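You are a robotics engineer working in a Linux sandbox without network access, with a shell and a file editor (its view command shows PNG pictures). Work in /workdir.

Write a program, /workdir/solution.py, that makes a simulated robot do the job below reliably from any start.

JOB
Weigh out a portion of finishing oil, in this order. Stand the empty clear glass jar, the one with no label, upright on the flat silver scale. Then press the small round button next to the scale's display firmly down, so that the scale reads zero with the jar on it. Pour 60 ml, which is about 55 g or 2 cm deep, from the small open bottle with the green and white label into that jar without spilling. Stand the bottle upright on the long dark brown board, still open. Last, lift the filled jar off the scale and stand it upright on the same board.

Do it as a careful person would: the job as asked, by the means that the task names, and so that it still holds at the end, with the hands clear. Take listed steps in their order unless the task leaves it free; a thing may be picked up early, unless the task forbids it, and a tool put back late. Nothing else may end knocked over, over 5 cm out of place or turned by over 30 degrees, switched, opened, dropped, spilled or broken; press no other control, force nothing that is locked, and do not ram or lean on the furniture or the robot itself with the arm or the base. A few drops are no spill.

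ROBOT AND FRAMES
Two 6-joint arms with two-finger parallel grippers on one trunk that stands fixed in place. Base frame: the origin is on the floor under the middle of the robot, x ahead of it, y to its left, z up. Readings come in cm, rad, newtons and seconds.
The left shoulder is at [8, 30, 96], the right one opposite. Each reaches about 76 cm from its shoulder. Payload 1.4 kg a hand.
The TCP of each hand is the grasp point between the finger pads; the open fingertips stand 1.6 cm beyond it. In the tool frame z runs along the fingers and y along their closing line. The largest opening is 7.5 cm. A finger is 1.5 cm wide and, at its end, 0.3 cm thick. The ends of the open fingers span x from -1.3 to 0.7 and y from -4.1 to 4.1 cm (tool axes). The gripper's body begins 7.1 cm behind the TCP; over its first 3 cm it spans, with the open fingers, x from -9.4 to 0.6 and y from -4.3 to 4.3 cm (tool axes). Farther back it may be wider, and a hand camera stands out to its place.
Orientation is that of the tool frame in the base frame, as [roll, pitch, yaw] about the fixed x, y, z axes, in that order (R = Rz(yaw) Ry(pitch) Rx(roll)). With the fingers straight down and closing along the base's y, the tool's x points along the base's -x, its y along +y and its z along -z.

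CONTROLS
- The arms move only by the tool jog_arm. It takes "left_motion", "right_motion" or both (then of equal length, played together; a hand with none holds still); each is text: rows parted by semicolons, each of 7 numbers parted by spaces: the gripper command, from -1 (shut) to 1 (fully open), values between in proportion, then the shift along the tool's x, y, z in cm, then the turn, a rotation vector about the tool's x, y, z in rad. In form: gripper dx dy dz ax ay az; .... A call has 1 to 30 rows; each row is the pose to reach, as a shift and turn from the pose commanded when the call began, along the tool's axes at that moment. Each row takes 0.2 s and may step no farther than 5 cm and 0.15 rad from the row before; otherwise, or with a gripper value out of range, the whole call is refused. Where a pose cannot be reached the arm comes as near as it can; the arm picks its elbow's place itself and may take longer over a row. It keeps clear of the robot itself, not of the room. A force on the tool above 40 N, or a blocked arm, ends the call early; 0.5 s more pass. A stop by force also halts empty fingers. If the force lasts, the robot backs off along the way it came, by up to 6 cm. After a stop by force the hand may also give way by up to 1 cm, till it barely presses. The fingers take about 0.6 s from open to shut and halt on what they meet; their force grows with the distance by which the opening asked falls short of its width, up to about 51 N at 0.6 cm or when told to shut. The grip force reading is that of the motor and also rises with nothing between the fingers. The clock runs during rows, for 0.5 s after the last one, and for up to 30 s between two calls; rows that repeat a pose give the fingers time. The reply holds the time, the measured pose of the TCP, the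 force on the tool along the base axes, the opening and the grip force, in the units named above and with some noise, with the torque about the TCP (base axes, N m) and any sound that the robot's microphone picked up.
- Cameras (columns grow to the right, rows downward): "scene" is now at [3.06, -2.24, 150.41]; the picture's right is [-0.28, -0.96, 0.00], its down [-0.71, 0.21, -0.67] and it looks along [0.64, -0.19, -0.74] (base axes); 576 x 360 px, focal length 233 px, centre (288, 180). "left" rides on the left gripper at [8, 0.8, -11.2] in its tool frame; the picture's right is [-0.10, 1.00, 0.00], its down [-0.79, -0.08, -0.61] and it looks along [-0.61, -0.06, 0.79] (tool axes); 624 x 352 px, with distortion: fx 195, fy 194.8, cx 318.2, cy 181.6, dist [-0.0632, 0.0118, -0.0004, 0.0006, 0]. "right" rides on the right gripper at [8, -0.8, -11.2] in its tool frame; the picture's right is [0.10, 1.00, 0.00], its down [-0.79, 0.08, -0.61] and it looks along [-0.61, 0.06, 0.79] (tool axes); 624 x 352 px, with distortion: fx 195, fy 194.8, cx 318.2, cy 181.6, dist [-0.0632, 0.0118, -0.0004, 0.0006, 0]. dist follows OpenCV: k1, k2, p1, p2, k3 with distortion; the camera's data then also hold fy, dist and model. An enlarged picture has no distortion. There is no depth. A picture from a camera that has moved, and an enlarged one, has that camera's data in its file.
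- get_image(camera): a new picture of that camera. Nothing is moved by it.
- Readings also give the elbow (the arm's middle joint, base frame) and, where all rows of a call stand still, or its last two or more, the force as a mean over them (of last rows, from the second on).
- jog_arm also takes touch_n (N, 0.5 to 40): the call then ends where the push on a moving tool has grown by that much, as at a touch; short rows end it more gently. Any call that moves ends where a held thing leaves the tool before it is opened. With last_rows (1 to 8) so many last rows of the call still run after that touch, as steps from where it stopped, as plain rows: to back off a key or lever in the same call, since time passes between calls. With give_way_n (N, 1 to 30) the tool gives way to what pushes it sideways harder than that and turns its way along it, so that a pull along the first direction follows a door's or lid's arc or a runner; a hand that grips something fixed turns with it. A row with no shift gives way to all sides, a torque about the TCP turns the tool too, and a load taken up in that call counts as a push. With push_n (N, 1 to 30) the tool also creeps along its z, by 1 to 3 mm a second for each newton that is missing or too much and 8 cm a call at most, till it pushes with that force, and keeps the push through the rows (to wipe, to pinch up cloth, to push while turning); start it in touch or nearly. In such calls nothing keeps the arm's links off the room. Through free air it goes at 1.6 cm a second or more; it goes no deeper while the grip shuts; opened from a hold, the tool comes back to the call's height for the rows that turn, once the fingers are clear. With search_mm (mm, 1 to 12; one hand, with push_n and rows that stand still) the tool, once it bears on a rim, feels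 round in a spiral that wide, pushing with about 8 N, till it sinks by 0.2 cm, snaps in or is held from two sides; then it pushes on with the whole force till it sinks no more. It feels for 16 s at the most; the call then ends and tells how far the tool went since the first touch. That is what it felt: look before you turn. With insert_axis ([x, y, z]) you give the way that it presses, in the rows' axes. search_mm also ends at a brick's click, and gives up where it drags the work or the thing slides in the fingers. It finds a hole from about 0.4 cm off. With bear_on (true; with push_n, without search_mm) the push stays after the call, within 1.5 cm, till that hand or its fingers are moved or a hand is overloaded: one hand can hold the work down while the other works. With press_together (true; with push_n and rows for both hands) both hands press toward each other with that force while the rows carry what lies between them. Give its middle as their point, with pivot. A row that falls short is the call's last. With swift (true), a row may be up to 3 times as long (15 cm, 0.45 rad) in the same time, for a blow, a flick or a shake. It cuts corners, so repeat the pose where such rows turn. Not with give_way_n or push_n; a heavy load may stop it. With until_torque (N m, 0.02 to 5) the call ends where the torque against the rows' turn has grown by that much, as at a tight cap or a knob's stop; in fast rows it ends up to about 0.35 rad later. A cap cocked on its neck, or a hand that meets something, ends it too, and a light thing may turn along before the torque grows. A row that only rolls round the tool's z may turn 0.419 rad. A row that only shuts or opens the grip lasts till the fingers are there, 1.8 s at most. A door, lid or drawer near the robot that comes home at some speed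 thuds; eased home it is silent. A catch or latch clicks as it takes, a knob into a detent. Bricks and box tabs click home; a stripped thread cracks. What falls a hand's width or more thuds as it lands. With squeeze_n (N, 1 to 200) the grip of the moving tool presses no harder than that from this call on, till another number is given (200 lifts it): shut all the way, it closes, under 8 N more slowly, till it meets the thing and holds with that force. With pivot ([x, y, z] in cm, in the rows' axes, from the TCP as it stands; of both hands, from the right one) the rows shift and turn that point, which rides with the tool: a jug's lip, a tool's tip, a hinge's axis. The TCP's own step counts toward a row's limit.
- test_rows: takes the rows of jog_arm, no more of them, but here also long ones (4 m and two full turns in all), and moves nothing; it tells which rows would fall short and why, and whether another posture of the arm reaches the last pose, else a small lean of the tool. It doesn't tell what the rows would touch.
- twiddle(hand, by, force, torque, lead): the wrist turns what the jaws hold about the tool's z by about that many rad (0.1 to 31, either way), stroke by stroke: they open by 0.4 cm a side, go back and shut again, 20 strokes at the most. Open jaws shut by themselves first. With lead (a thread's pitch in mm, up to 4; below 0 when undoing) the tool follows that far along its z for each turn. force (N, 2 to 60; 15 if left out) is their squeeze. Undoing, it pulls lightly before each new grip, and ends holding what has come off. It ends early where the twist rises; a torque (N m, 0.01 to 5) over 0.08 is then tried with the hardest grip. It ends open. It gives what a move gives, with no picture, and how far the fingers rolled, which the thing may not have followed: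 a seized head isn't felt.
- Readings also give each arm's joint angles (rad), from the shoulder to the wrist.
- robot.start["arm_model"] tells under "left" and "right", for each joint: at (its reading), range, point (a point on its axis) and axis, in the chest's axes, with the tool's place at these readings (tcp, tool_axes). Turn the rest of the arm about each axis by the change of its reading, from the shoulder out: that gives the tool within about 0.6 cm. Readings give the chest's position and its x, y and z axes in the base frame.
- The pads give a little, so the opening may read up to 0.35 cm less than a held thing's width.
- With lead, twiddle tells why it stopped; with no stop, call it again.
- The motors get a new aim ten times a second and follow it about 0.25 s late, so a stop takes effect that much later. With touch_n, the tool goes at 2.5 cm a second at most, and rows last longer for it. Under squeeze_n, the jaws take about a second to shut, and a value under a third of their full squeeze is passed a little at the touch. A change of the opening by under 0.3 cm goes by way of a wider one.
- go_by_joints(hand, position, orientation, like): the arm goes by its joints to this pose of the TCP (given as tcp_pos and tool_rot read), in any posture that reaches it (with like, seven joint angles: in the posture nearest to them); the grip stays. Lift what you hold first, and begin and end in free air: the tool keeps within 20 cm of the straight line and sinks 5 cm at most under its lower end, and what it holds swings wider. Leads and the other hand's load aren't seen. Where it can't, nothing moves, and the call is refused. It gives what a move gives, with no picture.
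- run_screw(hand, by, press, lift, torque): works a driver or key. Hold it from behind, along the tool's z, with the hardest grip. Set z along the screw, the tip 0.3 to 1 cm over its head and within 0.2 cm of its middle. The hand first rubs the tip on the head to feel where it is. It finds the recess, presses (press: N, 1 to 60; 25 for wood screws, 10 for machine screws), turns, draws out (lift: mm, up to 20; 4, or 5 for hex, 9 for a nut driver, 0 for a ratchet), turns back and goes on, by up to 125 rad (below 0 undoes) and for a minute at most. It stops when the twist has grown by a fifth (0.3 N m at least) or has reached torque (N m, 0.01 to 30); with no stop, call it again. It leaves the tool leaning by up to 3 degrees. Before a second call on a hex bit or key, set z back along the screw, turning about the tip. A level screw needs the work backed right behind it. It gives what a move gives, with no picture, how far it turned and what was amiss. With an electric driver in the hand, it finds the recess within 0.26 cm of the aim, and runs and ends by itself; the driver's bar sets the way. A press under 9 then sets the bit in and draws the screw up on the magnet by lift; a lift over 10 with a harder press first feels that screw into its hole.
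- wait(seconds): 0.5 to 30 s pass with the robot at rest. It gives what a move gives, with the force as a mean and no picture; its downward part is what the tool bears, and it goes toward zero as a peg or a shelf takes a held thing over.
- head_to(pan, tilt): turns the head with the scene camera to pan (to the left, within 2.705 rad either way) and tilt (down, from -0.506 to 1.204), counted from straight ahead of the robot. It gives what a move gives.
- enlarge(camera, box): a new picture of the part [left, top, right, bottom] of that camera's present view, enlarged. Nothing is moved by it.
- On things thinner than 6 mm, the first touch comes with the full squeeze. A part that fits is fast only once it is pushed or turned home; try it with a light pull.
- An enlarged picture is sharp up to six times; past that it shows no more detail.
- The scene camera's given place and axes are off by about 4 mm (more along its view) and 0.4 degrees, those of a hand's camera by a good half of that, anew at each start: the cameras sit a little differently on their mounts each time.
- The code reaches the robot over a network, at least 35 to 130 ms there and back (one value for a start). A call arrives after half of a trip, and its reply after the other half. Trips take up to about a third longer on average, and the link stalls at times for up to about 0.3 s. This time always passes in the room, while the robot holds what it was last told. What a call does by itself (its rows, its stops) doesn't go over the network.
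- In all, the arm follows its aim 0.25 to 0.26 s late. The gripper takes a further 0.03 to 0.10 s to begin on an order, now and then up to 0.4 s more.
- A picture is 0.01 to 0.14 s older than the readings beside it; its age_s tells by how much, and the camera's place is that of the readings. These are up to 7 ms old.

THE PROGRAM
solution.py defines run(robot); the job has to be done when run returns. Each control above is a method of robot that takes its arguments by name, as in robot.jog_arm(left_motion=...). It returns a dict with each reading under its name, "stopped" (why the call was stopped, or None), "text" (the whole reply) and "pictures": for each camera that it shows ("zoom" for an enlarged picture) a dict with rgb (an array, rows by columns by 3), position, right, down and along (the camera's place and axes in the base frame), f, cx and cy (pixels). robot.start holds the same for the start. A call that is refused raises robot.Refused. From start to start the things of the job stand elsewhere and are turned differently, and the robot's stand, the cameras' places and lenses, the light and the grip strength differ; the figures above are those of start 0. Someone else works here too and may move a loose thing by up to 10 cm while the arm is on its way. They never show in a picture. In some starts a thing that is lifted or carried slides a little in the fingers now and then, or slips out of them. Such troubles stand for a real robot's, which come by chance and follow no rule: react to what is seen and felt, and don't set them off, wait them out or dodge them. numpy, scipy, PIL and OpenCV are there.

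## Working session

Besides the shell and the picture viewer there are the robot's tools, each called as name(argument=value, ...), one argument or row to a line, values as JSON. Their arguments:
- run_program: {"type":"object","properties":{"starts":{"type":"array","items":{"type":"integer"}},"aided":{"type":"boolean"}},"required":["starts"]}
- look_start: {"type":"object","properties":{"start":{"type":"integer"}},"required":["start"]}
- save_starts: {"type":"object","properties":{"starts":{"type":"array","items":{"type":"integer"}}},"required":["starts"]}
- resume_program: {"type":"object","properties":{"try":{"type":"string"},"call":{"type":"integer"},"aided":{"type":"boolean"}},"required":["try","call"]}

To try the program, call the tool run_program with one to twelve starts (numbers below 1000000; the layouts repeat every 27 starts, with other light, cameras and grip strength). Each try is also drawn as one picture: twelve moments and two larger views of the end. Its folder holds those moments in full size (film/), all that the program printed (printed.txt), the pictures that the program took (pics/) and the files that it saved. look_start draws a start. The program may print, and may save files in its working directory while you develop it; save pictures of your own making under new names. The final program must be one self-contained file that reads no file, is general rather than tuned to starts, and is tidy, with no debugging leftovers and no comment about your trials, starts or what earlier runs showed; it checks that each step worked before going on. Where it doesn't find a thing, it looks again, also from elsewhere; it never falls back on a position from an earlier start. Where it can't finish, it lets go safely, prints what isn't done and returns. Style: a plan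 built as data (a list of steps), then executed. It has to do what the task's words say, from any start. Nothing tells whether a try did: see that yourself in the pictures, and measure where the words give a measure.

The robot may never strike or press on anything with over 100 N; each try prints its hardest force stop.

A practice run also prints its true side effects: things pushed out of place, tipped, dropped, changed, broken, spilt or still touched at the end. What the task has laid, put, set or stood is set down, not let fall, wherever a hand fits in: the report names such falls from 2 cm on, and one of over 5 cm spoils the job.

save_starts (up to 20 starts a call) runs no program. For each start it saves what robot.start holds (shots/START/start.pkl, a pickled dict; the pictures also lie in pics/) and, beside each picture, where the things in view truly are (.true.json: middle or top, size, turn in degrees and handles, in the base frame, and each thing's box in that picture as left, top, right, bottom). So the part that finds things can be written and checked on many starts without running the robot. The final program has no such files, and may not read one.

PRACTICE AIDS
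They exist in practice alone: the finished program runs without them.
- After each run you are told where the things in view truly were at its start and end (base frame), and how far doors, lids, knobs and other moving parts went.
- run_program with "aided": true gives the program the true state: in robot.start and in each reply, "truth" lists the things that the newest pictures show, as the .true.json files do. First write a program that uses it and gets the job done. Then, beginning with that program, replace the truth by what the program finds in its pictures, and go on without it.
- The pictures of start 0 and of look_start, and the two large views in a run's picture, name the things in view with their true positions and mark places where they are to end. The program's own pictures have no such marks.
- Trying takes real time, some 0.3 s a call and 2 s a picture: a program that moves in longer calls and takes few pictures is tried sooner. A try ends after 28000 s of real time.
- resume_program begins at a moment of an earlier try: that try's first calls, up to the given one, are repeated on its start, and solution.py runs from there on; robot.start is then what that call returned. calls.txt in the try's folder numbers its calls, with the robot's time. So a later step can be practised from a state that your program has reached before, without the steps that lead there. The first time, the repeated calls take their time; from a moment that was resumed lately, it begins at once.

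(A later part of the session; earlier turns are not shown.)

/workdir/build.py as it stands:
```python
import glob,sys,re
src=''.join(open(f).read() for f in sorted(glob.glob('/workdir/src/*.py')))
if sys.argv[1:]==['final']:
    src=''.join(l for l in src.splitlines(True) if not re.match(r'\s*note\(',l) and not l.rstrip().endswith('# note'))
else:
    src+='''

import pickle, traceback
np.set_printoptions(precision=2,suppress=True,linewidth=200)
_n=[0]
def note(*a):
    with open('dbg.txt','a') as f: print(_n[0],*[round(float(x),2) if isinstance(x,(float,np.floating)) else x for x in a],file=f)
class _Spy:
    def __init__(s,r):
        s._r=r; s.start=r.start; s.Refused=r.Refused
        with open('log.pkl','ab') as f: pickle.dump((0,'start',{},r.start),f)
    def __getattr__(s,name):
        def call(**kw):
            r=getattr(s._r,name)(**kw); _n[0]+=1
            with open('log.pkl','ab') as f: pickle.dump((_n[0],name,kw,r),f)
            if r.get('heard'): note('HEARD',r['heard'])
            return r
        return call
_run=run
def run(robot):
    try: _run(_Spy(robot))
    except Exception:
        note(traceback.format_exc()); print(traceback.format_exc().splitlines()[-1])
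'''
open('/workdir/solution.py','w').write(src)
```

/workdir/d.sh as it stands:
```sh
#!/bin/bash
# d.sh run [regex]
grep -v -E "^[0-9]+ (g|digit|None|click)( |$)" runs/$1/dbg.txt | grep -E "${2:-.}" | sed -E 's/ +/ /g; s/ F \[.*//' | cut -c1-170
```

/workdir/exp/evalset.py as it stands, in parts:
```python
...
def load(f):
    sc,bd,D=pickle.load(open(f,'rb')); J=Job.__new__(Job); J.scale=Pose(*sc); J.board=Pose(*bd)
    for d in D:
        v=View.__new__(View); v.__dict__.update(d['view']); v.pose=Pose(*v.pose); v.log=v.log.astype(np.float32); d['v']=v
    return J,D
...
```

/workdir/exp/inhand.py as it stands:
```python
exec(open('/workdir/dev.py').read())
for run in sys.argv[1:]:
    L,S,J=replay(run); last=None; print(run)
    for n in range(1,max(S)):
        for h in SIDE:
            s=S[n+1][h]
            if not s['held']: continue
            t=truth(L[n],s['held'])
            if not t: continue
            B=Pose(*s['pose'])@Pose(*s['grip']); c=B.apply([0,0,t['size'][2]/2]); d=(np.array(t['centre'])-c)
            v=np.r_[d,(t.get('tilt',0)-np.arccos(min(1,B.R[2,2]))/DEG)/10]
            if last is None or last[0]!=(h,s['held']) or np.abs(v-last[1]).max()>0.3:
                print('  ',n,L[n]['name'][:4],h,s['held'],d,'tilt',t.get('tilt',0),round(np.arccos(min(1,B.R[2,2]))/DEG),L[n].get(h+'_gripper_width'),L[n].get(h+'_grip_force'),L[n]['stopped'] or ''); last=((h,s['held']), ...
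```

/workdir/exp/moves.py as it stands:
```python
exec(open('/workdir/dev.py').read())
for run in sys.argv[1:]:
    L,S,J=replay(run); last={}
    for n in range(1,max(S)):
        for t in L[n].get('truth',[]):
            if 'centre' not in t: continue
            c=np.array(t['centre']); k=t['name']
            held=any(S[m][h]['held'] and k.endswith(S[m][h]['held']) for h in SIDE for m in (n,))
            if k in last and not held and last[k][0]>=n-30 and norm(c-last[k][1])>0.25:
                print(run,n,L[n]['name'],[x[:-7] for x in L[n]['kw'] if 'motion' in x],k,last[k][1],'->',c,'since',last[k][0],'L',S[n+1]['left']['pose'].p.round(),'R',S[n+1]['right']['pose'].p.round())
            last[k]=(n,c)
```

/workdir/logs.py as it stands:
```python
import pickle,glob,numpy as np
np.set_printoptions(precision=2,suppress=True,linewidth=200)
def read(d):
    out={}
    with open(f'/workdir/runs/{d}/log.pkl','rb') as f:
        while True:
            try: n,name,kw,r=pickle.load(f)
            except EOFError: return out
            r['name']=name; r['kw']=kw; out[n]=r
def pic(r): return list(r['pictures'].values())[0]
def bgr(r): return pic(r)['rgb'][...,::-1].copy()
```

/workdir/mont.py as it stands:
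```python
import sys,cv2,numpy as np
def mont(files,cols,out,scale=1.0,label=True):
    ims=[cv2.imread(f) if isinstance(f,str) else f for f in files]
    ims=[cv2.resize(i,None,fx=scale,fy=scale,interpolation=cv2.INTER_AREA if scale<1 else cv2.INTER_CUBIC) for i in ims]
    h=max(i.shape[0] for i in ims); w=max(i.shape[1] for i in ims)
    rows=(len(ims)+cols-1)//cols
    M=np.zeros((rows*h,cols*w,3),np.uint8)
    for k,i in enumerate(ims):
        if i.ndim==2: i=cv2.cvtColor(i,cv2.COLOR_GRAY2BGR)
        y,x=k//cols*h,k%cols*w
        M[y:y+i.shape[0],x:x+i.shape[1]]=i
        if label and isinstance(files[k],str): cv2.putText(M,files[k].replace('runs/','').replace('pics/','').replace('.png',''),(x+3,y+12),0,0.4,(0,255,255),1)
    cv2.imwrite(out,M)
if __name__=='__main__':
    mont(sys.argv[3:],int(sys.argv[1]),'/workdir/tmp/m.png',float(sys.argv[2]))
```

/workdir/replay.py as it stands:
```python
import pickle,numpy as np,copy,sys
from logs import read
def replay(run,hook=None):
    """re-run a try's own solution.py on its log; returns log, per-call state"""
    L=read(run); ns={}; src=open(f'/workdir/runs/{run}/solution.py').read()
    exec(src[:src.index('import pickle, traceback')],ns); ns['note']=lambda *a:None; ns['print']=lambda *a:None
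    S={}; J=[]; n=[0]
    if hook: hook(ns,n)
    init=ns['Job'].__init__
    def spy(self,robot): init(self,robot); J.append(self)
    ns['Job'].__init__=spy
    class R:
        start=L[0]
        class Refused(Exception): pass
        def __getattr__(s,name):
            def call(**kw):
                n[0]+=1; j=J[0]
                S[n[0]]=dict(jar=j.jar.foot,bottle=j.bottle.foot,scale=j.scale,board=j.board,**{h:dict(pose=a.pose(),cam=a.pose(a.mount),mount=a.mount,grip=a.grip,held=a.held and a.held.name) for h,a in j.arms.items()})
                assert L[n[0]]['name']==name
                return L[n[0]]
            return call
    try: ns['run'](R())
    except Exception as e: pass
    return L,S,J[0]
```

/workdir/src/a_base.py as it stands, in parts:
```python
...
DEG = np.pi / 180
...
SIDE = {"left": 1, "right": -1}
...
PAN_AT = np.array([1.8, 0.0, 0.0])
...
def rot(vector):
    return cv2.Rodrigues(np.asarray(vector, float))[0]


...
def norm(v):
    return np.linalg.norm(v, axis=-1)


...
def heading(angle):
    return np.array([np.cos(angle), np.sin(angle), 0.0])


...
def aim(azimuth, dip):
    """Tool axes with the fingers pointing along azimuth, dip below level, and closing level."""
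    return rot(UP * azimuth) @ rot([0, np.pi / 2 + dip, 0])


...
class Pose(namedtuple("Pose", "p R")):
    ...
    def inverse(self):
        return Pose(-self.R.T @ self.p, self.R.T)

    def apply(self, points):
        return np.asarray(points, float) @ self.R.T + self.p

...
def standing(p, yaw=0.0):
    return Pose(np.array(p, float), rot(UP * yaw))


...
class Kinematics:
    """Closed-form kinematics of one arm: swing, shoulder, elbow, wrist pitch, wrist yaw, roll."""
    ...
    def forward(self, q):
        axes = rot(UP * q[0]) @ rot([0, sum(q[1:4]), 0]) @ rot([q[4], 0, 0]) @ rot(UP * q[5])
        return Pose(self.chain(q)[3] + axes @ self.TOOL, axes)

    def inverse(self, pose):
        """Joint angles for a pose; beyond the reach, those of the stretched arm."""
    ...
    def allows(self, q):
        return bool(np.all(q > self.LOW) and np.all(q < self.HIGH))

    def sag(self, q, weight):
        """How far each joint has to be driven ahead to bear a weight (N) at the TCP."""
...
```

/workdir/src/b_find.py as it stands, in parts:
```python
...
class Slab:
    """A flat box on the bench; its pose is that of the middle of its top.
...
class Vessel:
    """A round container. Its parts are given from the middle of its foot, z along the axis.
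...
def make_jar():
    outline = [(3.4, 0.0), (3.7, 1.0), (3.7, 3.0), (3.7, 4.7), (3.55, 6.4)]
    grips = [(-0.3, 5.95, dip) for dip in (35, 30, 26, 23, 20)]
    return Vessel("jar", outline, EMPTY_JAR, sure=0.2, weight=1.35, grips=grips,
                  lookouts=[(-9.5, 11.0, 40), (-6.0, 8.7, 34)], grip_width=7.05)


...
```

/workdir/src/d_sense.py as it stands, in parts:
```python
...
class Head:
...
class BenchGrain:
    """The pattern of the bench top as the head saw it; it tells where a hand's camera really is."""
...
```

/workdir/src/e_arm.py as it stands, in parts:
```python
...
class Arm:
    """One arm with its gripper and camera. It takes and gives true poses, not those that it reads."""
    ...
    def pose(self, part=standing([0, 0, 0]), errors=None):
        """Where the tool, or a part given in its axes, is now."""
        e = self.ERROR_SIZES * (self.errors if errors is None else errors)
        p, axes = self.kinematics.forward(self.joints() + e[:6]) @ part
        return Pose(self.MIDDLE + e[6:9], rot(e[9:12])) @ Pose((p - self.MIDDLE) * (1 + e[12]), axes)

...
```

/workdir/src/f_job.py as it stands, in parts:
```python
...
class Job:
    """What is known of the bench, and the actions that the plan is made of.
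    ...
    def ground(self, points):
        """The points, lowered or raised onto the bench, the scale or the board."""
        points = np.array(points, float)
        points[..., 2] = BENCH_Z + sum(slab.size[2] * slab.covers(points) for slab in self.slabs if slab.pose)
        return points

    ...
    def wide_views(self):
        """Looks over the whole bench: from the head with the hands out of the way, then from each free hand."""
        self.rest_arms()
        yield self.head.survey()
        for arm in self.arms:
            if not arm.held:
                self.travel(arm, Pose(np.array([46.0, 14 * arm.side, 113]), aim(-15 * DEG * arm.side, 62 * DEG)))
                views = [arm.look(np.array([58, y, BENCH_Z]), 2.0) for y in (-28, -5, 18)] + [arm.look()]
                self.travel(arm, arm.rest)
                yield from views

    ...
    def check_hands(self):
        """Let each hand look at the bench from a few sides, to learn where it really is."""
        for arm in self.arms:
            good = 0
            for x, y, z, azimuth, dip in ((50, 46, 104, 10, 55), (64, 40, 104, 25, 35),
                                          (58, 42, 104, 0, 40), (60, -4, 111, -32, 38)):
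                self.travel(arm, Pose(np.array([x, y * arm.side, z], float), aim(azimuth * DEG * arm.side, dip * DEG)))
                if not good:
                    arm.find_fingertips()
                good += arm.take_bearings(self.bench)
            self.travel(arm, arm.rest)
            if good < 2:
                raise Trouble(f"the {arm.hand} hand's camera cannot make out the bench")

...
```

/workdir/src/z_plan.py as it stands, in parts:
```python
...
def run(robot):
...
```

run_program(
  starts=[9,10,12,14],
  aided=true,
)

```text
start 9: the program ran to its end; ended at 97 s after 97 calls; force stops 0; side effects: none; picture: runs/012_start9/film.png
truly, at the start (base frame, cm): clean spare jar middle [48.5, -36.5, 91.2], turned -157.0 degrees; bench scale pan top [53.3, -11.0, 89.8], turned -90.0 degrees; bench scale tare button middle [42.9, -16.5, 89.9], slid to -0.0 (shut 0.0, open 0.2); linseed oil bottle middle [43.6, 2.6, 95.9], turned 122.0 degrees; walnut board middle [49.6, 18.5, 88.6], turned -171.0 degrees; lid middle [45.0, 29.0, 88.8], turned -90.0 degrees; vice screw bar middle [31.5, -75.0, 92.6], turned to 0.0 degrees (shut 0.0, open 200.0); vice jaw middle [39.0, -75.0, 95.0], slid to 0.0 (shut 0.0, open 8.0); scoop drawer middle [56.6, 29.8, 72.3], slid to 0.0 (shut 0.0, open 33.0); wax drawer middle [56.6, -57.7, 72.3], slid to 0.0 (shut 0.0, open 33.0); pasteboard care card middle [65.5, -75.0, 88.0], turned -86.0 degrees
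truly, at the end (base frame, cm): clean spare jar middle [48.5, -36.5, 91.2], turned -157.0 degrees; bench scale pan top [53.3, -11.0, 89.8], turned -90.0 degrees; bench scale tare button middle [42.9, -16.5, 89.9], slid to -0.0 (shut 0.0, open 0.2); linseed oil bottle middle [43.6, 2.6, 95.9], turned 122.0 degrees; walnut board middle [49.6, 18.5, 88.6], turned -171.0 degrees; vice jaw middle [39.0, -75.0, 95.0], slid to 0.0 (shut 0.0, open 8.0); vice screw bar middle [31.5, -75.0, 92.6], turned to 0.0 degrees (shut 0.0, open 200.0); lid middle [45.0, 29.0, 88.8], turned -90.0 degrees; pasteboard care card middle [65.5, -75.0, 88.0], turned -86.0 degrees; wax drawer middle [56.6, -57.7, 72.3], slid to 0.0 (shut 0.0, open 33.0)
truly, parts that move: bench scale tare button slides from 0 (shut) to 2 (open) mm: -0 at the start, -0 to -0 on the way, -0 at the end; vice screw bar turns from 0 (shut) to 200 (open) degrees: 0 at the start, 0 to 0 on the way, 0 at the end; vice jaw slides from 0 (shut) to 80 (open) mm: 0 at the start, 0 to 0 on the way, 0 at the end; scoop drawer slides from 0 (shut) to 330 (open) mm: 0 at the start, 0 to 0 on the way, 0 at the end; wax drawer slides from 0 (shut) to 330 (open) mm: 0 at the start, 0 to 0 on the way, 0 at the end; spoon drawer slides from 0 (shut) to 330 (open) mm: 0 at the start, 0 to 0 on the way, 0 at the end
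Stopped, as the left hand finds no free way. Not done: check where the hands are; stand the empty jar on the scale; zero the scale; pour the oil into the jar; stand the bottle on the board; stand the filled jar on the board; see that the bottle still stands on the board.

start 10: the program ran to its end; ended at 100 s after 97 calls; force stops 0; side effects: none; picture: runs/012_start10/film.png
truly, at the start (base frame, cm): clean spare jar middle [65.6, -34.4, 91.2], turned -75.0 degrees; bench scale pan top [63.3, -16.0, 89.8], turned -90.0 degrees; bench scale tare button middle [52.9, -21.5, 89.9], slid to -0.0 (shut 0.0, open 0.2); linseed oil bottle middle [60.7, -0.3, 95.9], turned -170.0 degrees; walnut board middle [65.2, 11.9, 88.6], turned 179.0 degrees; lid middle [55.0, 24.0, 88.8], turned -90.0 degrees; vice screw bar middle [41.5, -80.0, 92.6], turned to 0.0 degrees (shut 0.0, open 200.0); vice jaw middle [49.0, -80.0, 95.0], slid to 0.0 (shut 0.0, open 8.0); scoop drawer middle [66.6, 24.8, 72.3], slid to 0.0 (shut 0.0, open 33.0); wax drawer middle [66.6, -62.7, 72.3], slid to 0.0 (shut 0.0, open 33.0)
truly, at the end (base frame, cm): clean spare jar middle [65.6, -34.4, 91.2], turned -75.0 degrees; bench scale pan top [63.3, -16.0, 89.8], turned -90.0 degrees; bench scale tare button middle [52.9, -21.5, 89.9], slid to -0.0 (shut 0.0, open 0.2); linseed oil bottle middle [60.7, -0.3, 95.9], turned -170.0 degrees; walnut board middle [65.2, 11.9, 88.6], turned 179.0 degrees; vice screw bar middle [41.5, -80.0, 92.6], turned to 0.0 degrees (shut 0.0, open 200.0); vice jaw middle [49.0, -80.0, 95.0], slid to 0.0 (shut 0.0, open 8.0); lid middle [55.0, 24.0, 88.8], turned -90.0 degrees
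truly, parts that move: bench scale tare button slides from 0 (shut) to 2 (open) mm: -0 at the start, -0 to -0 on the way, -0 at the end; vice screw bar turns from 0 (shut) to 200 (open) degrees: 0 at the start, 0 to 0 on the way, 0 at the end; vice jaw slides from 0 (shut) to 80 (open) mm: 0 at the start, 0 to 0 on the way, 0 at the end; scoop drawer slides from 0 (shut) to 330 (open) mm: 0 at the start, 0 to 0 on the way, 0 at the end; wax drawer slides from 0 (shut) to 330 (open) mm: 0 at the start, 0 to 0 on the way, 0 at the end; spoon drawer slides from 0 (shut) to 330 (open) mm: 0 at the start, 0 to 0 on the way, 0 at the end
Stopped, as the left hand finds no free way. Not done: check where the hands are; stand the empty jar on the scale; zero the scale; pour the oil into the jar; stand the bottle on the board; stand the filled jar on the board; see that the bottle still stands on the board.

start 12: the program ran to its end; ended at 98 s after 97 calls; force stops 0; side effects: none; picture: runs/012_start12/film.png
truly, at the start (base frame, cm): clean spare jar middle [64.2, -31.0, 91.2], turned 7.0 degrees; bench scale pan top [63.3, -11.0, 89.8], turned -90.0 degrees; bench scale tare button middle [52.9, -16.5, 89.9], slid to -0.0 (shut 0.0, open 0.2); linseed oil bottle middle [65.9, 3.2, 95.9], turned -39.0 degrees; walnut board middle [73.0, 18.3, 88.6], turned 178.0 degrees; lid middle [55.0, 29.0, 88.8], turned -90.0 degrees; bench scale middle [61.5, -11.0, 88.9], turned -90.0 degrees; scoop drawer middle [66.6, 29.8, 72.3], slid to 0.0 (shut 0.0, open 33.0); abrasives drawer middle [66.6, -17.7, 72.3], slid to 0.0 (shut 0.0, open 33.0); wax drawer middle [66.6, -57.7, 72.3], slid to 0.0 (shut 0.0, open 33.0); bare ash butter board middle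 [81.5, -20.5, 88.6], turned 0.0 degrees
truly, at the end (base frame, cm): clean spare jar middle [64.2, -31.0, 91.2], turned 7.0 degrees; bench scale pan top [63.3, -11.0, 89.8], turned -90.0 degrees; bench scale tare button middle [52.9, -16.5, 89.9], slid to -0.0 (shut 0.0, open 0.2); linseed oil bottle middle [65.9, 3.2, 95.9], turned -39.0 degrees; walnut board middle [73.0, 18.3, 88.6], turned 178.0 degrees; vice screw bar middle [41.5, -75.0, 92.6], turned to 0.0 degrees (shut 0.0, open 200.0); vice jaw middle [49.0, -75.0, 95.0], slid to 0.0 (shut 0.0, open 8.0); lid middle [55.0, 29.0, 88.8], turned -90.0 degrees
truly, parts that move: bench scale tare button slides from 0 (shut) to 2 (open) mm: -0 at the start, -0 to -0 on the way, -0 at the end; scoop drawer slides from 0 (shut) to 330 (open) mm: 0 at the start, 0 to 0 on the way, 0 at the end; abrasives drawer slides from 0 (shut) to 330 (open) mm: 0 at the start, 0 to 0 on the way, 0 at the end; wax drawer slides from 0 (shut) to 330 (open) mm: 0 at the start, 0 to 0 on the way, 0 at the end; vice screw bar turns from 0 (shut) to 200 (open) degrees: 0 at the start, 0 to 0 on the way, 0 at the end; vice jaw slides from 0 (shut) to 80 (open) mm: 0 at the start, 0 to 0 on the way, 0 at the end; spoon drawer slides from 0 (shut) to 330 (open) mm: 0 at the start, 0 to 0 on the way, 0 at the end
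Stopped, as the left hand finds no free way. Not done: check where the hands are; stand the empty jar on the scale; zero the scale; pour the oil into the jar; stand the bottle on the board; stand the filled jar on the board; see that the bottle still stands on the board.

start 14: the program ran to its end; ended at 90 s after 97 calls; force stops 0; side effects: none; picture: runs/012_start14/film.png
truly, at the start (base frame, cm): clean spare jar middle [58.7, -34.4, 91.2], turned -65.0 degrees; bench scale pan top [63.3, -16.0, 89.8], turned -90.0 degrees; linseed oil bottle middle [62.4, 2.2, 95.9], turned -51.0 degrees; walnut board middle [70.7, 14.6, 88.6], turned 2.0 degrees; lid middle [55.0, 24.0, 88.8], turned -90.0 degrees; bench scale middle [61.5, -16.0, 88.9], turned -90.0 degrees; scoop drawer middle [66.6, 24.8, 72.3], slid to 0.0 (shut 0.0, open 33.0); abrasives drawer middle [66.6, -22.7, 72.3], slid to 0.0 (shut 0.0, open 33.0); bare ash butter board middle [81.5, -25.5, 88.6], turned 0.0 degrees
truly, at the end (base frame, cm): clean spare jar middle [58.7, -34.4, 91.2], turned -65.0 degrees; bench scale pan top [63.3, -16.0, 89.8], turned -90.0 degrees; bench scale tare button middle [52.9, -21.5, 89.9], slid to -0.0 (shut 0.0, open 0.2); linseed oil bottle middle [62.4, 2.2, 95.9], turned -51.0 degrees; walnut board middle [70.7, 14.6, 88.6], turned 2.0 degrees; vice screw bar middle [41.5, -80.0, 92.6], turned to 0.0 degrees (shut 0.0, open 200.0); vice jaw middle [49.0, -80.0, 95.0], slid to 0.0 (shut 0.0, open 8.0); lid middle [55.0, 24.0, 88.8], turned -90.0 degrees
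truly, parts that move: scoop drawer slides from 0 (shut) to 330 (open) mm: 0 at the start, 0 to 0 on the way, 0 at the end; abrasives drawer slides from 0 (shut) to 330 (open) mm: 0 at the start, 0 to 0 on the way, 0 at the end; bench scale tare button slides from 0 (shut) to 2 (open) mm: -0 at the start, -0 to -0 on the way, -0 at the end; vice jaw slides from 0 (shut) to 80 (open) mm: 0 at the start, 0 to 0 on the way, 0 at the end; vice screw bar turns from 0 (shut) to 200 (open) degrees: 0 at the start, 0 to 0 on the way, 0 at the end; spoon drawer slides from 0 (shut) to 330 (open) mm: 0 at the start, 0 to 0 on the way, 0 at the end
Stopped, as the left hand finds no free way. Not done: check where the hands are; stand the empty jar on the scale; zero the scale; pour the oil into the jar; stand the bottle on the board; stand the filled jar on the board; see that the bottle still stands on the board.
```

```bash
cd /workdir && bash d.sh 012_start9 | head -30; cat > exp/mock.py <<'E'
"""Kinematic mock: perfect arms, perception stubbed by truth, optional moves by the other worker."""
import sys,json,glob
exec(open('/workdir/dev.py').read()); exec(open('/workdir/src/z_plan.py').read())
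START=pickle.load(open('shots/0/start.pkl','rb'))
def layout(s):
    T=json.load(open(glob.glob(f'shots/{s}/pics/*scene*.true.json')[0])); T=T if isinstance(T,list) else T['things']
    g=lambda k:next(t for t in T if t['name'].endswith(k))
    pan=g('pan'); pan=np.array(pan.get('top',pan.get('centre'))); b=g('walnut board'); yaw=(b.get('yaw',b.get('turn'))+90)%180-90
    return dict(scale=standing(pan-PAN_AT),board=standing([*b['centre'][:2],89.2],yaw*DEG),jar=np.r_[g('jar')['centre'][:2],88],bottle=np.r_[g('bottle')['centre'][:2],88])
class R:
    class Refused(Exception): pass
    def __init__(s): s.start=dict(START); s.r=dict(START); s.n=0
    def jog_arm(s,**kw):
        s.n+=1; s.r=dict(s.r); s.r['stopped']=None; s.r['clock']+=1.2
        for h in SIDE:
            if h+'_motion' in kw:
                v=np.array(kw[h+'_motion'].split(';')[-1].split(),float); a=getattr(W['job'],h)
                q=a.kinematics.inverse(a.order@Pose(v[1:4],rot(v[4:]))); q=q-a.sense*a.DRAG-a.kinematics.sag(q,a.held.weight if a.held else 0)
                P=a.kinematics.forward(q); s.r[h+'_tcp_pos']=P.p; s.r[h+'_tool_rot']=Rotation.from_matrix(P.R).as_euler('xyz')
                w=3.75*(v[0]+1)
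                if v[0]<0 and h not in W['hold']:
                    for k in ('jar','bottle'):
                        if norm((P.p-W[k])[:2])<1.2 and P.p[2]-W[k][2]<10: W['hold'][h]=(k,P.inverse()@standing(W[k]))
                if h in W['hold']:
                    k,g=W['hold'][h]; W[k]=(P@g).p; W['tilt']=np.arccos(min(1,(P@g).R[2,2]))/DEG
                    if v[0]>0: del W['hold'][h]; W[k]=W['job'].ground(W[k])
                    else: w=7.05 if k=='jar' else 5.4
                s.r[h+'_gripper_width']=w
        W['hook'](s); return s.r
    def wait(s,**kw): s.r=dict(s.r); s.r['clock']+=0.7; return s.r
W={}
class V:
    def __init__(s,p=None): s.pose=p
Head.turn_to_bench=lambda s:None; Head.survey=lambda s:V(); Head.close_up=lambda s,*a:V(); BenchGrain.__init__=lambda s,v:None
Arm.look=lambda s,*a:V(s.pose(s.mount)); Arm.take_bearings=lambda s,b:True; Arm.find_fingertips=lambda s:None; Vessel.mirror_axis=lambda s,v:np.zeros(3)
def _f(s,v): s.pose=W[s.name]; return True
Slab.find=_f
Vessel.search=lambda s,v,feet,*a,**k:(W[s.name].copy() if norm(feet-W[s.name]).min()<0.6 else None)
find_button=lambda v,n:n
def read_grams(v,d):
    W['g']+=max(0,(9*(W['tilt']-82.3)-W['g'])*0.3); return int(W['g'])
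_i=Job.__init__
def init(s,r): _i(s,r); W['job']=s
Job.__init__=init
LOG=[]
def note(*a):
    if a[0] in('TROUBLE','TROUBLE in recovery'): LOG.append('!'+str(a[1]))
    if a[0]=='pick': LOG.append(f"{a[1][0]}{a[2][0]}:d{a[5]:.0f}t{a[7]:.0f}")
    if a[0]=='set down': LOG.append(f"s{a[2]:.0f}")
    if a[0]=='pour roll': LOG.append(f"roll{a[1]}")
    if a[0]=='STEP': W['step']=a[1]
_print=print
def print(*a): LOG.append(a[0][:4] if a[0].startswith('Done') else 'STOPPED')
def trial(lay,hook=lambda r:None):
    W.clear(); W.update(lay); W.update(hold={},tilt=0,g=0,hook=hook); LOG.clear(); r=R(); run(r)
    out=[]
    for l in LOG:
        if not(out and out[-1]==l): out.append(l)
    return r.n,out
if __name__=='__main__':
    for s in range(17): _print(s,*trial(layout(s)))
E
time python3 exp/mock.py 2>&1 | tail -20
python3 - <<'E'
exec(open('/workdir/dev.py').read())
K=Kinematics(1)
for x,y,z,a,d in ((60,-4,111,-32,38),(58,-2,110,-32,35),(58,-2,110,-32,30),(60,-4,110,-32,28)):
    q=K.inverse(Pose(np.array([x,y,z],float),aim(a*DEG,d*DEG))); print(q,K.allows(q))
E
```

```text
0 STEP raise the hands
1 go left [ 37. 52. 110.] off [-0.02 0.02 -0.44] [-0.49 0.49 -0.36] w 7.49
2 go right [ 37. -52. 110.] off [-0.05 0.2 0.19] [ 0.02 -0.23 0. ] w 7.51
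2 STEP look over the bench
11 slab scale 0.97 None
11 slab at scale [50.6 -9.99 89.8 ] 0.16
11 slab board 0.87 None
11 slab at board [48.57 19.69 89.2 ] 9.27
11 search jar [ 47.7 -35.64 88. ] 0.55
11 search bottle [42.66 3.62 88. ] 0.54
11 STEP check where the hands are
12 go left [ 50. 46. 104.] off [0. 0.09 0.37] [ 0.43 -0.11 0.57] w 7.49
13 fingertips left [0.17 0.18 0.02] 77.93
14 register 373 356 0.1 chi 1.9 [-1.35 1.8 0.32] [ 1.64 0.92 -1.11]
15 go left [ 64. 40. 104.] off [-0.03 -0.21 -0.05] [-0.2 -0.11 -0.48] w 7.49
16 register 189 175 0.11 chi 1.6 [-0.14 -0.25 -0.08] [ 0.02 0.04 -0.24]
17 go left [ 58. 42. 104.] off [ 0.12 0.09 -0.06] [0.24 0.23 0.49] w 7.49
18 register 265 248 0.11 chi 1.9 [ 0.07 -0.2 -0.05] [ 0.01 0.08 -0.17]
18 TROUBLE the left hand finds no free way
21 go left [ 37. 52. 110.] off [-0.07 0.12 0.31] [ 0.23 -0.82 -0.18] w 7.49
21 STEP look over the bench
30 slab scale 0.97 0.97
30 slab board 0.87 0.87
30 search jar [ 47.7 -35.64 88. ] 0.55
30 search bottle [42.66 3.62 88. ] 0.54
30 STEP check where the hands are
31 go left [ 50. 46. 104.] off [-0.14 0.01 -0.47] [-0.35 0.77 0.1 ] w 7.49
32 fingertips left [-0.03 -0. 0.1 ] 75.81
33 register 383 366 0.1 chi 1.4 [-0.1 0.1 0.08] [-0. -0.08 0.11]
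34 go left [ 64. 40. 104.] off [ 0.05 -0.09 0.17] [ 0.19 -0.22 -0.39] w 7.49
0 22 ['!the left hand finds no free way', 'STOPPED']
1 22 ['!the left hand finds no free way', 'STOPPED']
2 22 ['!the left hand finds no free way', 'STOPPED']
3 22 ['!the left hand finds no free way', 'STOPPED']
4 22 ['!the left hand finds no free way', 'STOPPED']
5 22 ['!the left hand finds no free way', 'STOPPED']
6 22 ['!the left hand finds no free way', 'STOPPED']
7 22 ['!the left hand finds no free way', 'STOPPED']
8 22 ['!the left hand finds no free way', 'STOPPED']
9 22 ['!the left hand finds no free way', 'STOPPED']
10 22 ['!the left hand finds no free way', 'STOPPED']
11 22 ['!the left hand finds no free way', 'STOPPED']
12 22 ['!the left hand finds no free way', 'STOPPED']
13 22 ['!the left hand finds no free way', 'STOPPED']
14 22 ['!the left hand finds no free way', 'STOPPED']
15 22 ['!the left hand finds no free way', 'STOPPED']
16 22 ['!the left hand finds no free way', 'STOPPED']
[-0.56  0.94  0.    1.29 -0.   -0.  ] False
[-0.55  0.93  0.    1.25  0.01  0.  ] False
[-0.55  0.71  0.47  0.92  0.01  0.  ] True
[-0.56  0.97  0.    1.09 -0.   -0.  ] False
real	0m4.816s
user	0m4.882s
sys	0m0.100s
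```

```bash
cd /workdir && python3 - <<'E'
exec(open('/workdir/dev.py').read())
K=Kinematics(1)
def rng(z,d):
    r=[x for x in np.arange(10,90,.1) if K.allows(K.inverse(Pose(np.array([6+x,30,z]),aim(0,d*DEG))))]
    return f"{r[0]:.0f}-{r[-1]:.1f}" if r else '   -   '
print('dip ',*[f"{d:7d}" for d in (9,14,20,23,26,30,35,40,50,60)])
for z in (91,94,95.75,98.5,100.8,104,110,113): print(f"{z:5.1f}",*[rng(z,d) for d in (9,14,20,23,26,30,35,40,50,60)])
for back,h,d in ((9.5,11,40),(6,8.7,34),(7.5,9.5,34),(8,9.5,36),(11,11,40),(9,12.5,20),(5.5,8.6,20),(3.6,5.95,20),(3.6,5.95,35)):
    print(back,h,d,'camera',Pose(np.array([-back,0,h]),aim(0,d*DEG)).apply([8,0,-11.2]))
E
```

```text
dip        9      14      20      23      26      30      35      40      50      60
 91.0 37-75.9 36-74.9 33-73.5 32-72.6 30-71.7 27-70.4 22-68.6 21-66.6 17-62.4 13-57.9
 94.0 36-75.6 34-74.6 30-73.0 28-72.0 25-71.1 24-69.6 22-67.7 20-65.7 17-61.3 12-56.6
 95.8 35-75.4 32-74.2 27-72.6 25-71.6 25-70.6 24-69.1 22-67.1 20-65.0 16-60.5 12-55.8
 98.5 32-74.9 27-73.6 26-71.8 25-70.8 25-69.7 23-68.1 22-66.1 20-63.9 15-59.2 11-54.3
100.8 28-74.3 27-73.0 26-71.0 25-70.0 24-68.8 23-67.2 21-65.0 19-62.7 14-57.9 10-52.9
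104.0 28-73.4 27-71.9 25-69.8 24-68.6 23-67.4 22-65.6 20-63.3 17-60.9 12-55.8 10-50.6
110.0 27-71.0 25-69.2 23-66.7 22-65.3 20-63.9 18-61.9 16-59.3 12-56.6 11-50.9 15-45.2
113.0 26-69.4 24-67.4 21-64.7 20-63.3 18-61.7 16-59.6 12-56.8 10-53.8 14-47.8 21-39.6
9.5 11 40 camera [-23.22   0.    12.07]
6 8.7 34 camera [-19.76   0.     8.33]
7.5 9.5 34 camera [-21.26   0.     9.13]
8 9.5 36 camera [-21.76   0.     9.61]
11 11 40 camera [-24.72   0.    12.07]
9 12.5 20 camera [-22.26   0.     8.81]
5.5 8.6 20 camera [-18.76   0.     4.91]
3.6 5.95 20 camera [-16.86   0.     2.26]
3.6 5.95 35 camera [-17.36   0.     5.82]
```

```bash
cd /workdir && sed -i 's/(60, -4, 111, -32, 38)/(54, 0, 109, -32, 33)/; s/np.array(\[46.0, 14 \* arm.side, 113\]), aim(-15 \* DEG \* arm.side, 62 \* DEG)/np.array([44.0, 16 * arm.side, 113]), aim(-20 * DEG * arm.side, 52 * DEG)/' src/f_job.py && sed -i 's/lookouts=\[(-9.5, 11.0, 40), (-6.0, 8.7, 34)\]/lookouts=[(-10.5, 11.0, 40), (-6.0, 9.5, 32)]/' src/b_find.py && time python3 exp/mock.py 2>&1 | tail -20
```

```text
0 109 ['rj:d35t0', 's0', 'lb:d20t0', 'roll30', 's-0', 'lj:d30t0', 's0', 'Done']
1 109 ['rj:d35t0', 's0', 'lb:d20t0', 'roll20', 's0', 'lj:d26t0', 's0', 'Done']
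2 109 ['rj:d35t0', 's-0', 'lb:d20t0', 'roll40', 's0', 'lj:d35t0', 's0', 'Done']
3 109 ['rj:d35t-0', 's0', 'lb:d20t0', 'roll40', 's0', 'lj:d35t0', 's0', 'Done']
4 109 ['rj:d35t0', 's0', 'lb:d20t0', 'roll40', 's0', 'lj:d35t0', 's0', 'Done']
5 109 ['rj:d35t0', 's0', 'lb:d20t0', 'roll30', 's0', 'lj:d30t0', 's0', 'Done']
6 109 ['rj:d35t0', 's0', 'lb:d20t0', 'roll35', 's0', 'lj:d35t0', 's0', 'Done']
7 109 ['rj:d35t0', 's-0', 'lb:d20t0', 'roll40', 's0', 'lj:d35t0', 's0', 'Done']
8 109 ['rj:d35t0', 's0', 'lb:d20t0', 'roll35', 's0', 'lj:d35t0', 's0', 'Done']
9 109 ['rj:d35t0', 's0', 'lb:d20t-0', 'roll40', 's0', 'lj:d35t0', 's0', 'Done']
10 109 ['rj:d35t0', 's0', 'lb:d20t0', 'roll20', 's0', 'lj:d26t0', 's0', 'Done']
11 109 ['rj:d35t0', 's-0', 'lb:d20t0', 'roll40', 's0', 'lj:d35t0', 's0', 'Done']
12 109 ['rj:d35t0', 's0', 'lb:d20t0', 'roll30', 's0', 'lj:d30t0', 's0', 'Done']
13 109 ['rj:d35t0', 's-0', 'lb:d20t0', 'roll30', 's0', 'lj:d30t0', 's0', 'Done']
14 109 ['rj:d35t0', 's0', 'lb:d20t0', 'roll20', 's0', 'lj:d26t0', 's-0', 'Done']
15 109 ['rj:d35t-0', 's0', 'lb:d20t0', 'roll40', 's0', 'lj:d35t0', 's0', 'Done']
16 109 ['rj:d35t0', 's-0', 'lb:d20t0', 'roll30', 's0', 'lj:d30t0', 's0', 'Done']
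real	0m8.910s
user	0m9.029s
sys	0m0.072s
```

```bash
cd /workdir && python3 build.py && cat > exp/fuzz.py <<'E'
__name__='x'
exec(open('/workdir/exp/mock.py').read())
from collections import Counter
rng=np.random.default_rng(int(sys.argv[2]) if sys.argv[2:] else 0)
EV=[('stand the empty','jar'),('zero','jar'),('pour','bottle'),('pour','jar'),('stand the filled','jar'),('stand the filled','bottle')]
res=Counter()
for it in range(int(sys.argv[1])):
    s=rng.integers(17); ev=EV[it%len(EV)]; st={'n':0}
    def hook(r):
        if st.get('done') or not W['step'].startswith(ev[0]): return
        st['done']=1; J=W['job']; k=ev[1]; V_=getattr(J,k); o='jar' if k=='bottle' else 'bottle'
        for _ in range(200):
            p=J.ground(W[k]+rng.uniform(4,10)*heading(rng.uniform(0,6.28)))
            if abs(p[2]-W[k][2])<.01 and np.ptp(J.ground(p+V_.surface)[:,2])==0 and norm(p-W[o])>8.5 and p[0]>W['scale'].p[0]-11 and min(norm(p-[8,30,96]),norm(p-[8,-30,96]))<72:
                st['p']=p.round(1); W[k]=p; break
    n,out=trial(layout(s),hook); res[ev,out[-1]]+=1
    if out[-1]!='Done': _print(s,ev,st.get('p'),out[:9])
for k in sorted(res): _print(k,res[k])
E
(python3 exp/fuzz.py 240 > tmp/fuzz.txt 2>&1 &)
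```

```text
(no output)
```

run_program(
  starts=[9,10,12,14],
  aided=true,
)

```text
start 9: the program ran to its end; ended at 401 s after 347 calls; force stops 0; side effects: spare jar broken; spilled 61 ml or g; spare jar was dropped, not set down; something was spilt; picture: runs/013_start9/film.png
truly, at the start (base frame, cm): clean spare jar middle [48.5, -36.5, 91.2], turned -157.0 degrees; bench scale pan top [53.3, -11.0, 89.8], turned -90.0 degrees; bench scale tare button middle [42.9, -16.5, 89.9], slid to -0.0 (shut 0.0, open 0.2); linseed oil bottle middle [43.6, 2.6, 95.9], turned 122.0 degrees; walnut board middle [49.6, 18.5, 88.6], turned -171.0 degrees; lid middle [45.0, 29.0, 88.8], turned -90.0 degrees; vice screw bar middle [31.5, -75.0, 92.6], turned to 0.0 degrees (shut 0.0, open 200.0); vice jaw middle [39.0, -75.0, 95.0], slid to 0.0 (shut 0.0, open 8.0); scoop drawer middle [56.6, 29.8, 72.3], slid to 0.0 (shut 0.0, open 33.0); wax drawer middle [56.6, -57.7, 72.3], slid to 0.0 (shut 0.0, open 33.0); pasteboard care card middle [65.5, -75.0, 88.0], turned -86.0 degrees
truly, at the end (base frame, cm): clean spare jar middle [790.0, -225.0, -5996.8], turned -126.0 degrees; bench scale pan top [53.3, -11.0, 89.8], turned -90.0 degrees; bench scale tare button middle [42.9, -16.5, 89.9], slid to -0.0 (shut 0.0, open 0.2); linseed oil bottle middle [46.7, 17.7, 97.1], turned 146.0 degrees; walnut board middle [49.6, 18.5, 88.6], turned -171.0 degrees; vice jaw middle [39.0, -75.0, 95.0], slid to 0.0 (shut 0.0, open 8.0); vice screw bar middle [31.5, -75.0, 92.6], turned to 0.0 degrees (shut 0.0, open 200.0); lid middle [45.0, 29.0, 88.8], turned -90.0 degrees; pasteboard care card middle [65.5, -75.0, 88.0], turned -86.0 degrees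; wax drawer middle [56.6, -57.7, 72.3], slid to 0.0 (shut 0.0, open 33.0)
truly, parts that move: bench scale tare button slides from 0 (shut) to 2 (open) mm: -0 at the start, -0 to 2 on the way, -0 at the end; vice screw bar turns from 0 (shut) to 200 (open) degrees: 0 at the start, 0 to 0 on the way, 0 at the end; vice jaw slides from 0 (shut) to 80 (open) mm: 0 at the start, 0 to 0 on the way, 0 at the end; scoop drawer slides from 0 (shut) to 330 (open) mm: 0 at the start, 0 to 0 on the way, 0 at the end; wax drawer slides from 0 (shut) to 330 (open) mm: 0 at the start, 0 to 0 on the way, 0 at the end; spoon drawer slides from 0 (shut) to 330 (open) mm: 0 at the start, 0 to 0 on the way, 0 at the end; abrasives drawer slides from 0 (shut) to 330 (open) mm: 0 at the start, 0 to 0 on the way, 0 at the end; dial turns from 0 (shut) to 355 (open) degrees: 0 at the start, 0 to 0 on the way, 0 at the end
Stopped, as the bottle is no longer where it was. Not done: stand the bottle on the board; stand the filled jar on the board; see that the bottle still stands on the board.

start 10: the program ran to its end; ended at 265 s after 210 calls; force stops 0; side effects: none; picture: runs/013_start10/film.png
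truly, at the start (base frame, cm): clean spare jar middle [65.6, -34.4, 91.2], turned -75.0 degrees; bench scale pan top [63.3, -16.0, 89.8], turned -90.0 degrees; bench scale tare button middle [52.9, -21.5, 89.9], slid to -0.0 (shut 0.0, open 0.2); linseed oil bottle middle [60.7, -0.3, 95.9], turned -170.0 degrees; walnut board middle [65.2, 11.9, 88.6], turned 179.0 degrees; lid middle [55.0, 24.0, 88.8], turned -90.0 degrees; vice screw bar middle [41.5, -80.0, 92.6], turned to 0.0 degrees (shut 0.0, open 200.0); vice jaw middle [49.0, -80.0, 95.0], slid to 0.0 (shut 0.0, open 8.0); scoop drawer middle [66.6, 24.8, 72.3], slid to 0.0 (shut 0.0, open 33.0); wax drawer middle [66.6, -62.7, 72.3], slid to 0.0 (shut 0.0, open 33.0)
truly, at the end (base frame, cm): clean spare jar middle [59.6, 11.6, 92.4], turned -33.0 degrees; bench scale pan top [63.3, -16.0, 89.8], turned -90.0 degrees; bench scale tare button middle [52.9, -21.5, 89.9], slid to -0.0 (shut 0.0, open 0.2); linseed oil bottle middle [71.6, 11.6, 97.1], turned -154.0 degrees; walnut board middle [65.2, 11.9, 88.6], turned 179.0 degrees; vice screw bar middle [41.5, -80.0, 92.6], turned to 0.0 degrees (shut 0.0, open 200.0); vice jaw middle [49.0, -80.0, 95.0], slid to 0.0 (shut 0.0, open 8.0); lid middle [55.0, 24.0, 88.8], turned -90.0 degrees
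truly, parts that move: bench scale tare button slides from 0 (shut) to 2 (open) mm: -0 at the start, -0 to 2 on the way, -0 at the end; vice screw bar turns from 0 (shut) to 200 (open) degrees: 0 at the start, 0 to 0 on the way, 0 at the end; vice jaw slides from 0 (shut) to 80 (open) mm: 0 at the start, 0 to 0 on the way, 0 at the end; scoop drawer slides from 0 (shut) to 330 (open) mm: 0 at the start, 0 to 0 on the way, 0 at the end; wax drawer slides from 0 (shut) to 330 (open) mm: 0 at the start, 0 to 0 on the way, 0 at the end; spoon drawer slides from 0 (shut) to 330 (open) mm: 0 at the start, 0 to 0 on the way, 0 at the end; abrasives drawer slides from 0 (shut) to 330 (open) mm: 0 at the start, 0 to 0 on the way, 0 at the end
Done, with 57 g of oil in the jar.

start 12: the program ran to its end; ended at 252 s after 198 calls; force stops 0; side effects: none; picture: runs/013_start12/film.png
truly, at the start (base frame, cm): clean spare jar middle [64.2, -31.0, 91.2], turned 7.0 degrees; bench scale pan top [63.3, -11.0, 89.8], turned -90.0 degrees; bench scale tare button middle [52.9, -16.5, 89.9], slid to -0.0 (shut 0.0, open 0.2); linseed oil bottle middle [65.9, 3.2, 95.9], turned -39.0 degrees; walnut board middle [73.0, 18.3, 88.6], turned 178.0 degrees; lid middle [55.0, 29.0, 88.8], turned -90.0 degrees; bench scale middle [61.5, -11.0, 88.9], turned -90.0 degrees; scoop drawer middle [66.6, 29.8, 72.3], slid to 0.0 (shut 0.0, open 33.0); abrasives drawer middle [66.6, -17.7, 72.3], slid to 0.0 (shut 0.0, open 33.0); wax drawer middle [66.6, -57.7, 72.3], slid to 0.0 (shut 0.0, open 33.0); bare ash butter board middle [81.5, -20.5, 88.6], turned 0.0 degrees
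truly, at the end (base frame, cm): clean spare jar middle [63.2, 18.2, 92.4], turned 53.0 degrees; bench scale pan top [63.3, -11.0, 89.8], turned -90.0 degrees; linseed oil bottle middle [74.7, 17.9, 97.1], turned -24.0 degrees; walnut board middle [73.0, 18.3, 88.6], turned 178.0 degrees; vice screw bar middle [41.5, -75.0, 92.6], turned to 0.0 degrees (shut 0.0, open 200.0); vice jaw middle [49.0, -75.0, 95.0], slid to 0.0 (shut 0.0, open 8.0); lid middle [55.0, 29.0, 88.8], turned -90.0 degrees
truly, parts that move: bench scale tare button slides from 0 (shut) to 2 (open) mm: -0 at the start, -0 to 2 on the way, -0 at the end; scoop drawer slides from 0 (shut) to 330 (open) mm: 0 at the start, 0 to 0 on the way, 0 at the end; abrasives drawer slides from 0 (shut) to 330 (open) mm: 0 at the start, 0 to 0 on the way, 0 at the end; wax drawer slides from 0 (shut) to 330 (open) mm: 0 at the start, 0 to 0 on the way, 0 at the end; vice screw bar turns from 0 (shut) to 200 (open) degrees: 0 at the start, 0 to 0 on the way, 0 at the end; vice jaw slides from 0 (shut) to 80 (open) mm: 0 at the start, 0 to 0 on the way, 0 at the end; spoon drawer slides from 0 (shut) to 330 (open) mm: 0 at the start, 0 to 0 on the way, 0 at the end
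Done, with 54 g of oil in the jar.

start 14: the program ran to its end; ended at 232 s after 198 calls; force stops 0; side effects: none; picture: runs/013_start14/film.png
truly, at the start (base frame, cm): clean spare jar middle [58.7, -34.4, 91.2], turned -65.0 degrees; bench scale pan top [63.3, -16.0, 89.8], turned -90.0 degrees; linseed oil bottle middle [62.4, 2.2, 95.9], turned -51.0 degrees; walnut board middle [70.7, 14.6, 88.6], turned 2.0 degrees; lid middle [55.0, 24.0, 88.8], turned -90.0 degrees; bench scale middle [61.5, -16.0, 88.9], turned -90.0 degrees; scoop drawer middle [66.6, 24.8, 72.3], slid to 0.0 (shut 0.0, open 33.0); abrasives drawer middle [66.6, -22.7, 72.3], slid to 0.0 (shut 0.0, open 33.0); bare ash butter board middle [81.5, -25.5, 88.6], turned 0.0 degrees
truly, at the end (base frame, cm): clean spare jar middle [62.4, 13.9, 92.4], turned -20.0 degrees; bench scale pan top [63.3, -16.0, 89.8], turned -90.0 degrees; bench scale tare button middle [52.9, -21.5, 89.9], slid to -0.0 (shut 0.0, open 0.2); linseed oil bottle middle [74.6, 14.4, 97.1], turned -37.0 degrees; walnut board middle [70.7, 14.6, 88.6], turned 2.0 degrees; vice screw bar middle [41.5, -80.0, 92.6], turned to 0.0 degrees (shut 0.0, open 200.0); vice jaw middle [49.0, -80.0, 95.0], slid to 0.0 (shut 0.0, open 8.0); lid middle [55.0, 24.0, 88.8], turned -90.0 degrees
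truly, parts that move: scoop drawer slides from 0 (shut) to 330 (open) mm: 0 at the start, 0 to 0 on the way, 0 at the end; abrasives drawer slides from 0 (shut) to 330 (open) mm: 0 at the start, 0 to 0 on the way, 0 at the end; bench scale tare button slides from 0 (shut) to 2 (open) mm: -0 at the start, -0 to 2 on the way, -0 at the end; vice jaw slides from 0 (shut) to 80 (open) mm: 0 at the start, 0 to 0 on the way, 0 at the end; vice screw bar turns from 0 (shut) to 200 (open) degrees: 0 at the start, 0 to 0 on the way, 0 at the end; spoon drawer slides from 0 (shut) to 330 (open) mm: 0 at the start, 0 to 0 on the way, 0 at the end; wax drawer slides from 0 (shut) to 330 (open) mm: 0 at the start, 0 to 0 on the way, 0 at the end
Done, with 56 g of oil in the jar.
```

```bash
cd /workdir; bash d.sh 013_start9 'STEP|TROUBLE|search|pick|set down|stands|HEARD|slab|POURED' | awk '$1>120' | head -70; python3 exp/inhand.py 013_start9; python3 exp/moves.py 013_start9 | head
```

```text
183 POURED 56
183 STEP stand the bottle on the board
184 slab board 0.72 0.56
184 slab at board [39.06 18.13 89.2 ] 9.19
184 set down [44.98 19.09 89.2 ] 0.0
197 search bottle [45.71 18.84 89.2 ] 0.38
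197 stands [45.71 18.84 89.2 ] [ 0.08 -0.22 0. ]
197 STEP stand the filled jar on the board
198 slab scale 0.76 0.76
199 slab board 0.64 0.57
199 slab at board [48.56 19.66 89.2 ] 9.28
200 search jar [53.04 -9.71 89.8 ] 0.51
201 search bottle [45.71 18.8 89.2 ] 0.37
201 pick left jar [53.04 -9.71 89.8 ] dip 35.0 turn 0.0
205 search jar [53.64 -9.67 89.8 ] 0.58
207 search jar [53.26 -9.67 89.8 ] 0.53
216 slab board 0.57 0.3
216 slab at board [32.59 13.68 89.2 ] 45.94
216 set down [28.41 9.36 89.2 ] 0.0
231 HEARD crash
234 search jar [31.53 5.29 88. ] 0.14
240 search jar [48.84 19.9 88. ] 0.2
246 search jar [80.4 -0.48 88. ] 0.15
246 search jar [80.36 -0.48 88. ] 0.14
246 search jar [80.88 -0.84 88. ] 0.15
246 search jar [80.72 -0.82 88. ] 0.08
252 search jar [81.14 -5.98 88. ] 0.2
252 search jar [80.12 -1.54 88. ] 0.19
252 search jar [80.12 -1.58 88. ] 0.2
252 search jar [81.1 -5.88 88. ] 0.1
252 TROUBLE the jar is not to be seen
254 STEP stand the bottle on the board
255 slab scale 0.96 0.96
256 slab board 0.64 0.61
257 search jar [33.09 14.63 89.2 ] 0.14
263 search jar [48.88 19.9 88. ] 0.19
269 search jar [80.28 -0.54 88. ] 0.14
269 search jar [80.22 -0.52 88. ] 0.14
269 search jar [80.74 -0.9 88. ] 0.14
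269 search jar [78.74 -4.96 88. ] 0.07
275 search jar [80.58 -5.4 88. ] 0.2
275 search jar [80.62 -5.44 88. ] 0.2
276 search bottle [46.87 19.28 88. ] 0.42
276 pick left bottle [46.87 19.28 88. ] dip 20.0 turn 0.0
279 search bottle [47.61 18.26 88. ] 0.15
280 search bottle [46.87 19.24 88. ] 0.45
282 search bottle [45.93 18.24 88. ] 0.12
283 search bottle [46.71 19.4 88. ] 0.3
283 TROUBLE the bottle is no longer where it was
287 STEP stand the bottle on the board
288 slab scale 0.96 0.96
289 slab board 0.65 0.61
290 search jar [80.36 -2.18 88. ] 0.25
291 search bottle [46.79 19.32 88. ] 0.43
291 pick left bottle [46.79 19.32 88. ] dip 20.0 turn -0.0
294 search bottle [46.59 18.7 88. ] 0.17
295 search bottle [46.87 19.24 88. ] 0.45
297 search bottle [46.27 19.06 88. ] 0.12
298 search bottle [46.75 19.36 88. ] 0.32
298 TROUBLE the bottle is no longer where it was
302 STEP stand the bottle on the board
303 slab scale 0.96 0.96
304 slab board 0.65 0.61
305 search jar [80.48 -1.62 88. ] 0.22
306 search bottle [46.87 19.28 88. ] 0.43
306 pick left bottle [46.87 19.28 88. ] dip 20.0 turn 0.0
309 search bottle [47.37 18.42 88. ] 0.17
310 search bottle [46.87 19.24 88. ] 0.44
312 search bottle [46.17 18.82 88. ] 0.12
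313 search bottle [46.71 19.36 88. ] 0.32
013_start9Traceback (most recent call last):
  File "/workdir/exp/inhand.py", line 4, in <module>
    for n in range(1,max(S)):
                     ~~~^^^
ValueError: max() iterable argument is empty
Traceback (most recent call last):
  File "/workdir/exp/moves.py", line 4, in <module>
    for n in range(1,max(S)):
                     ~~~^^^
ValueError: max() iterable argument is empty
```

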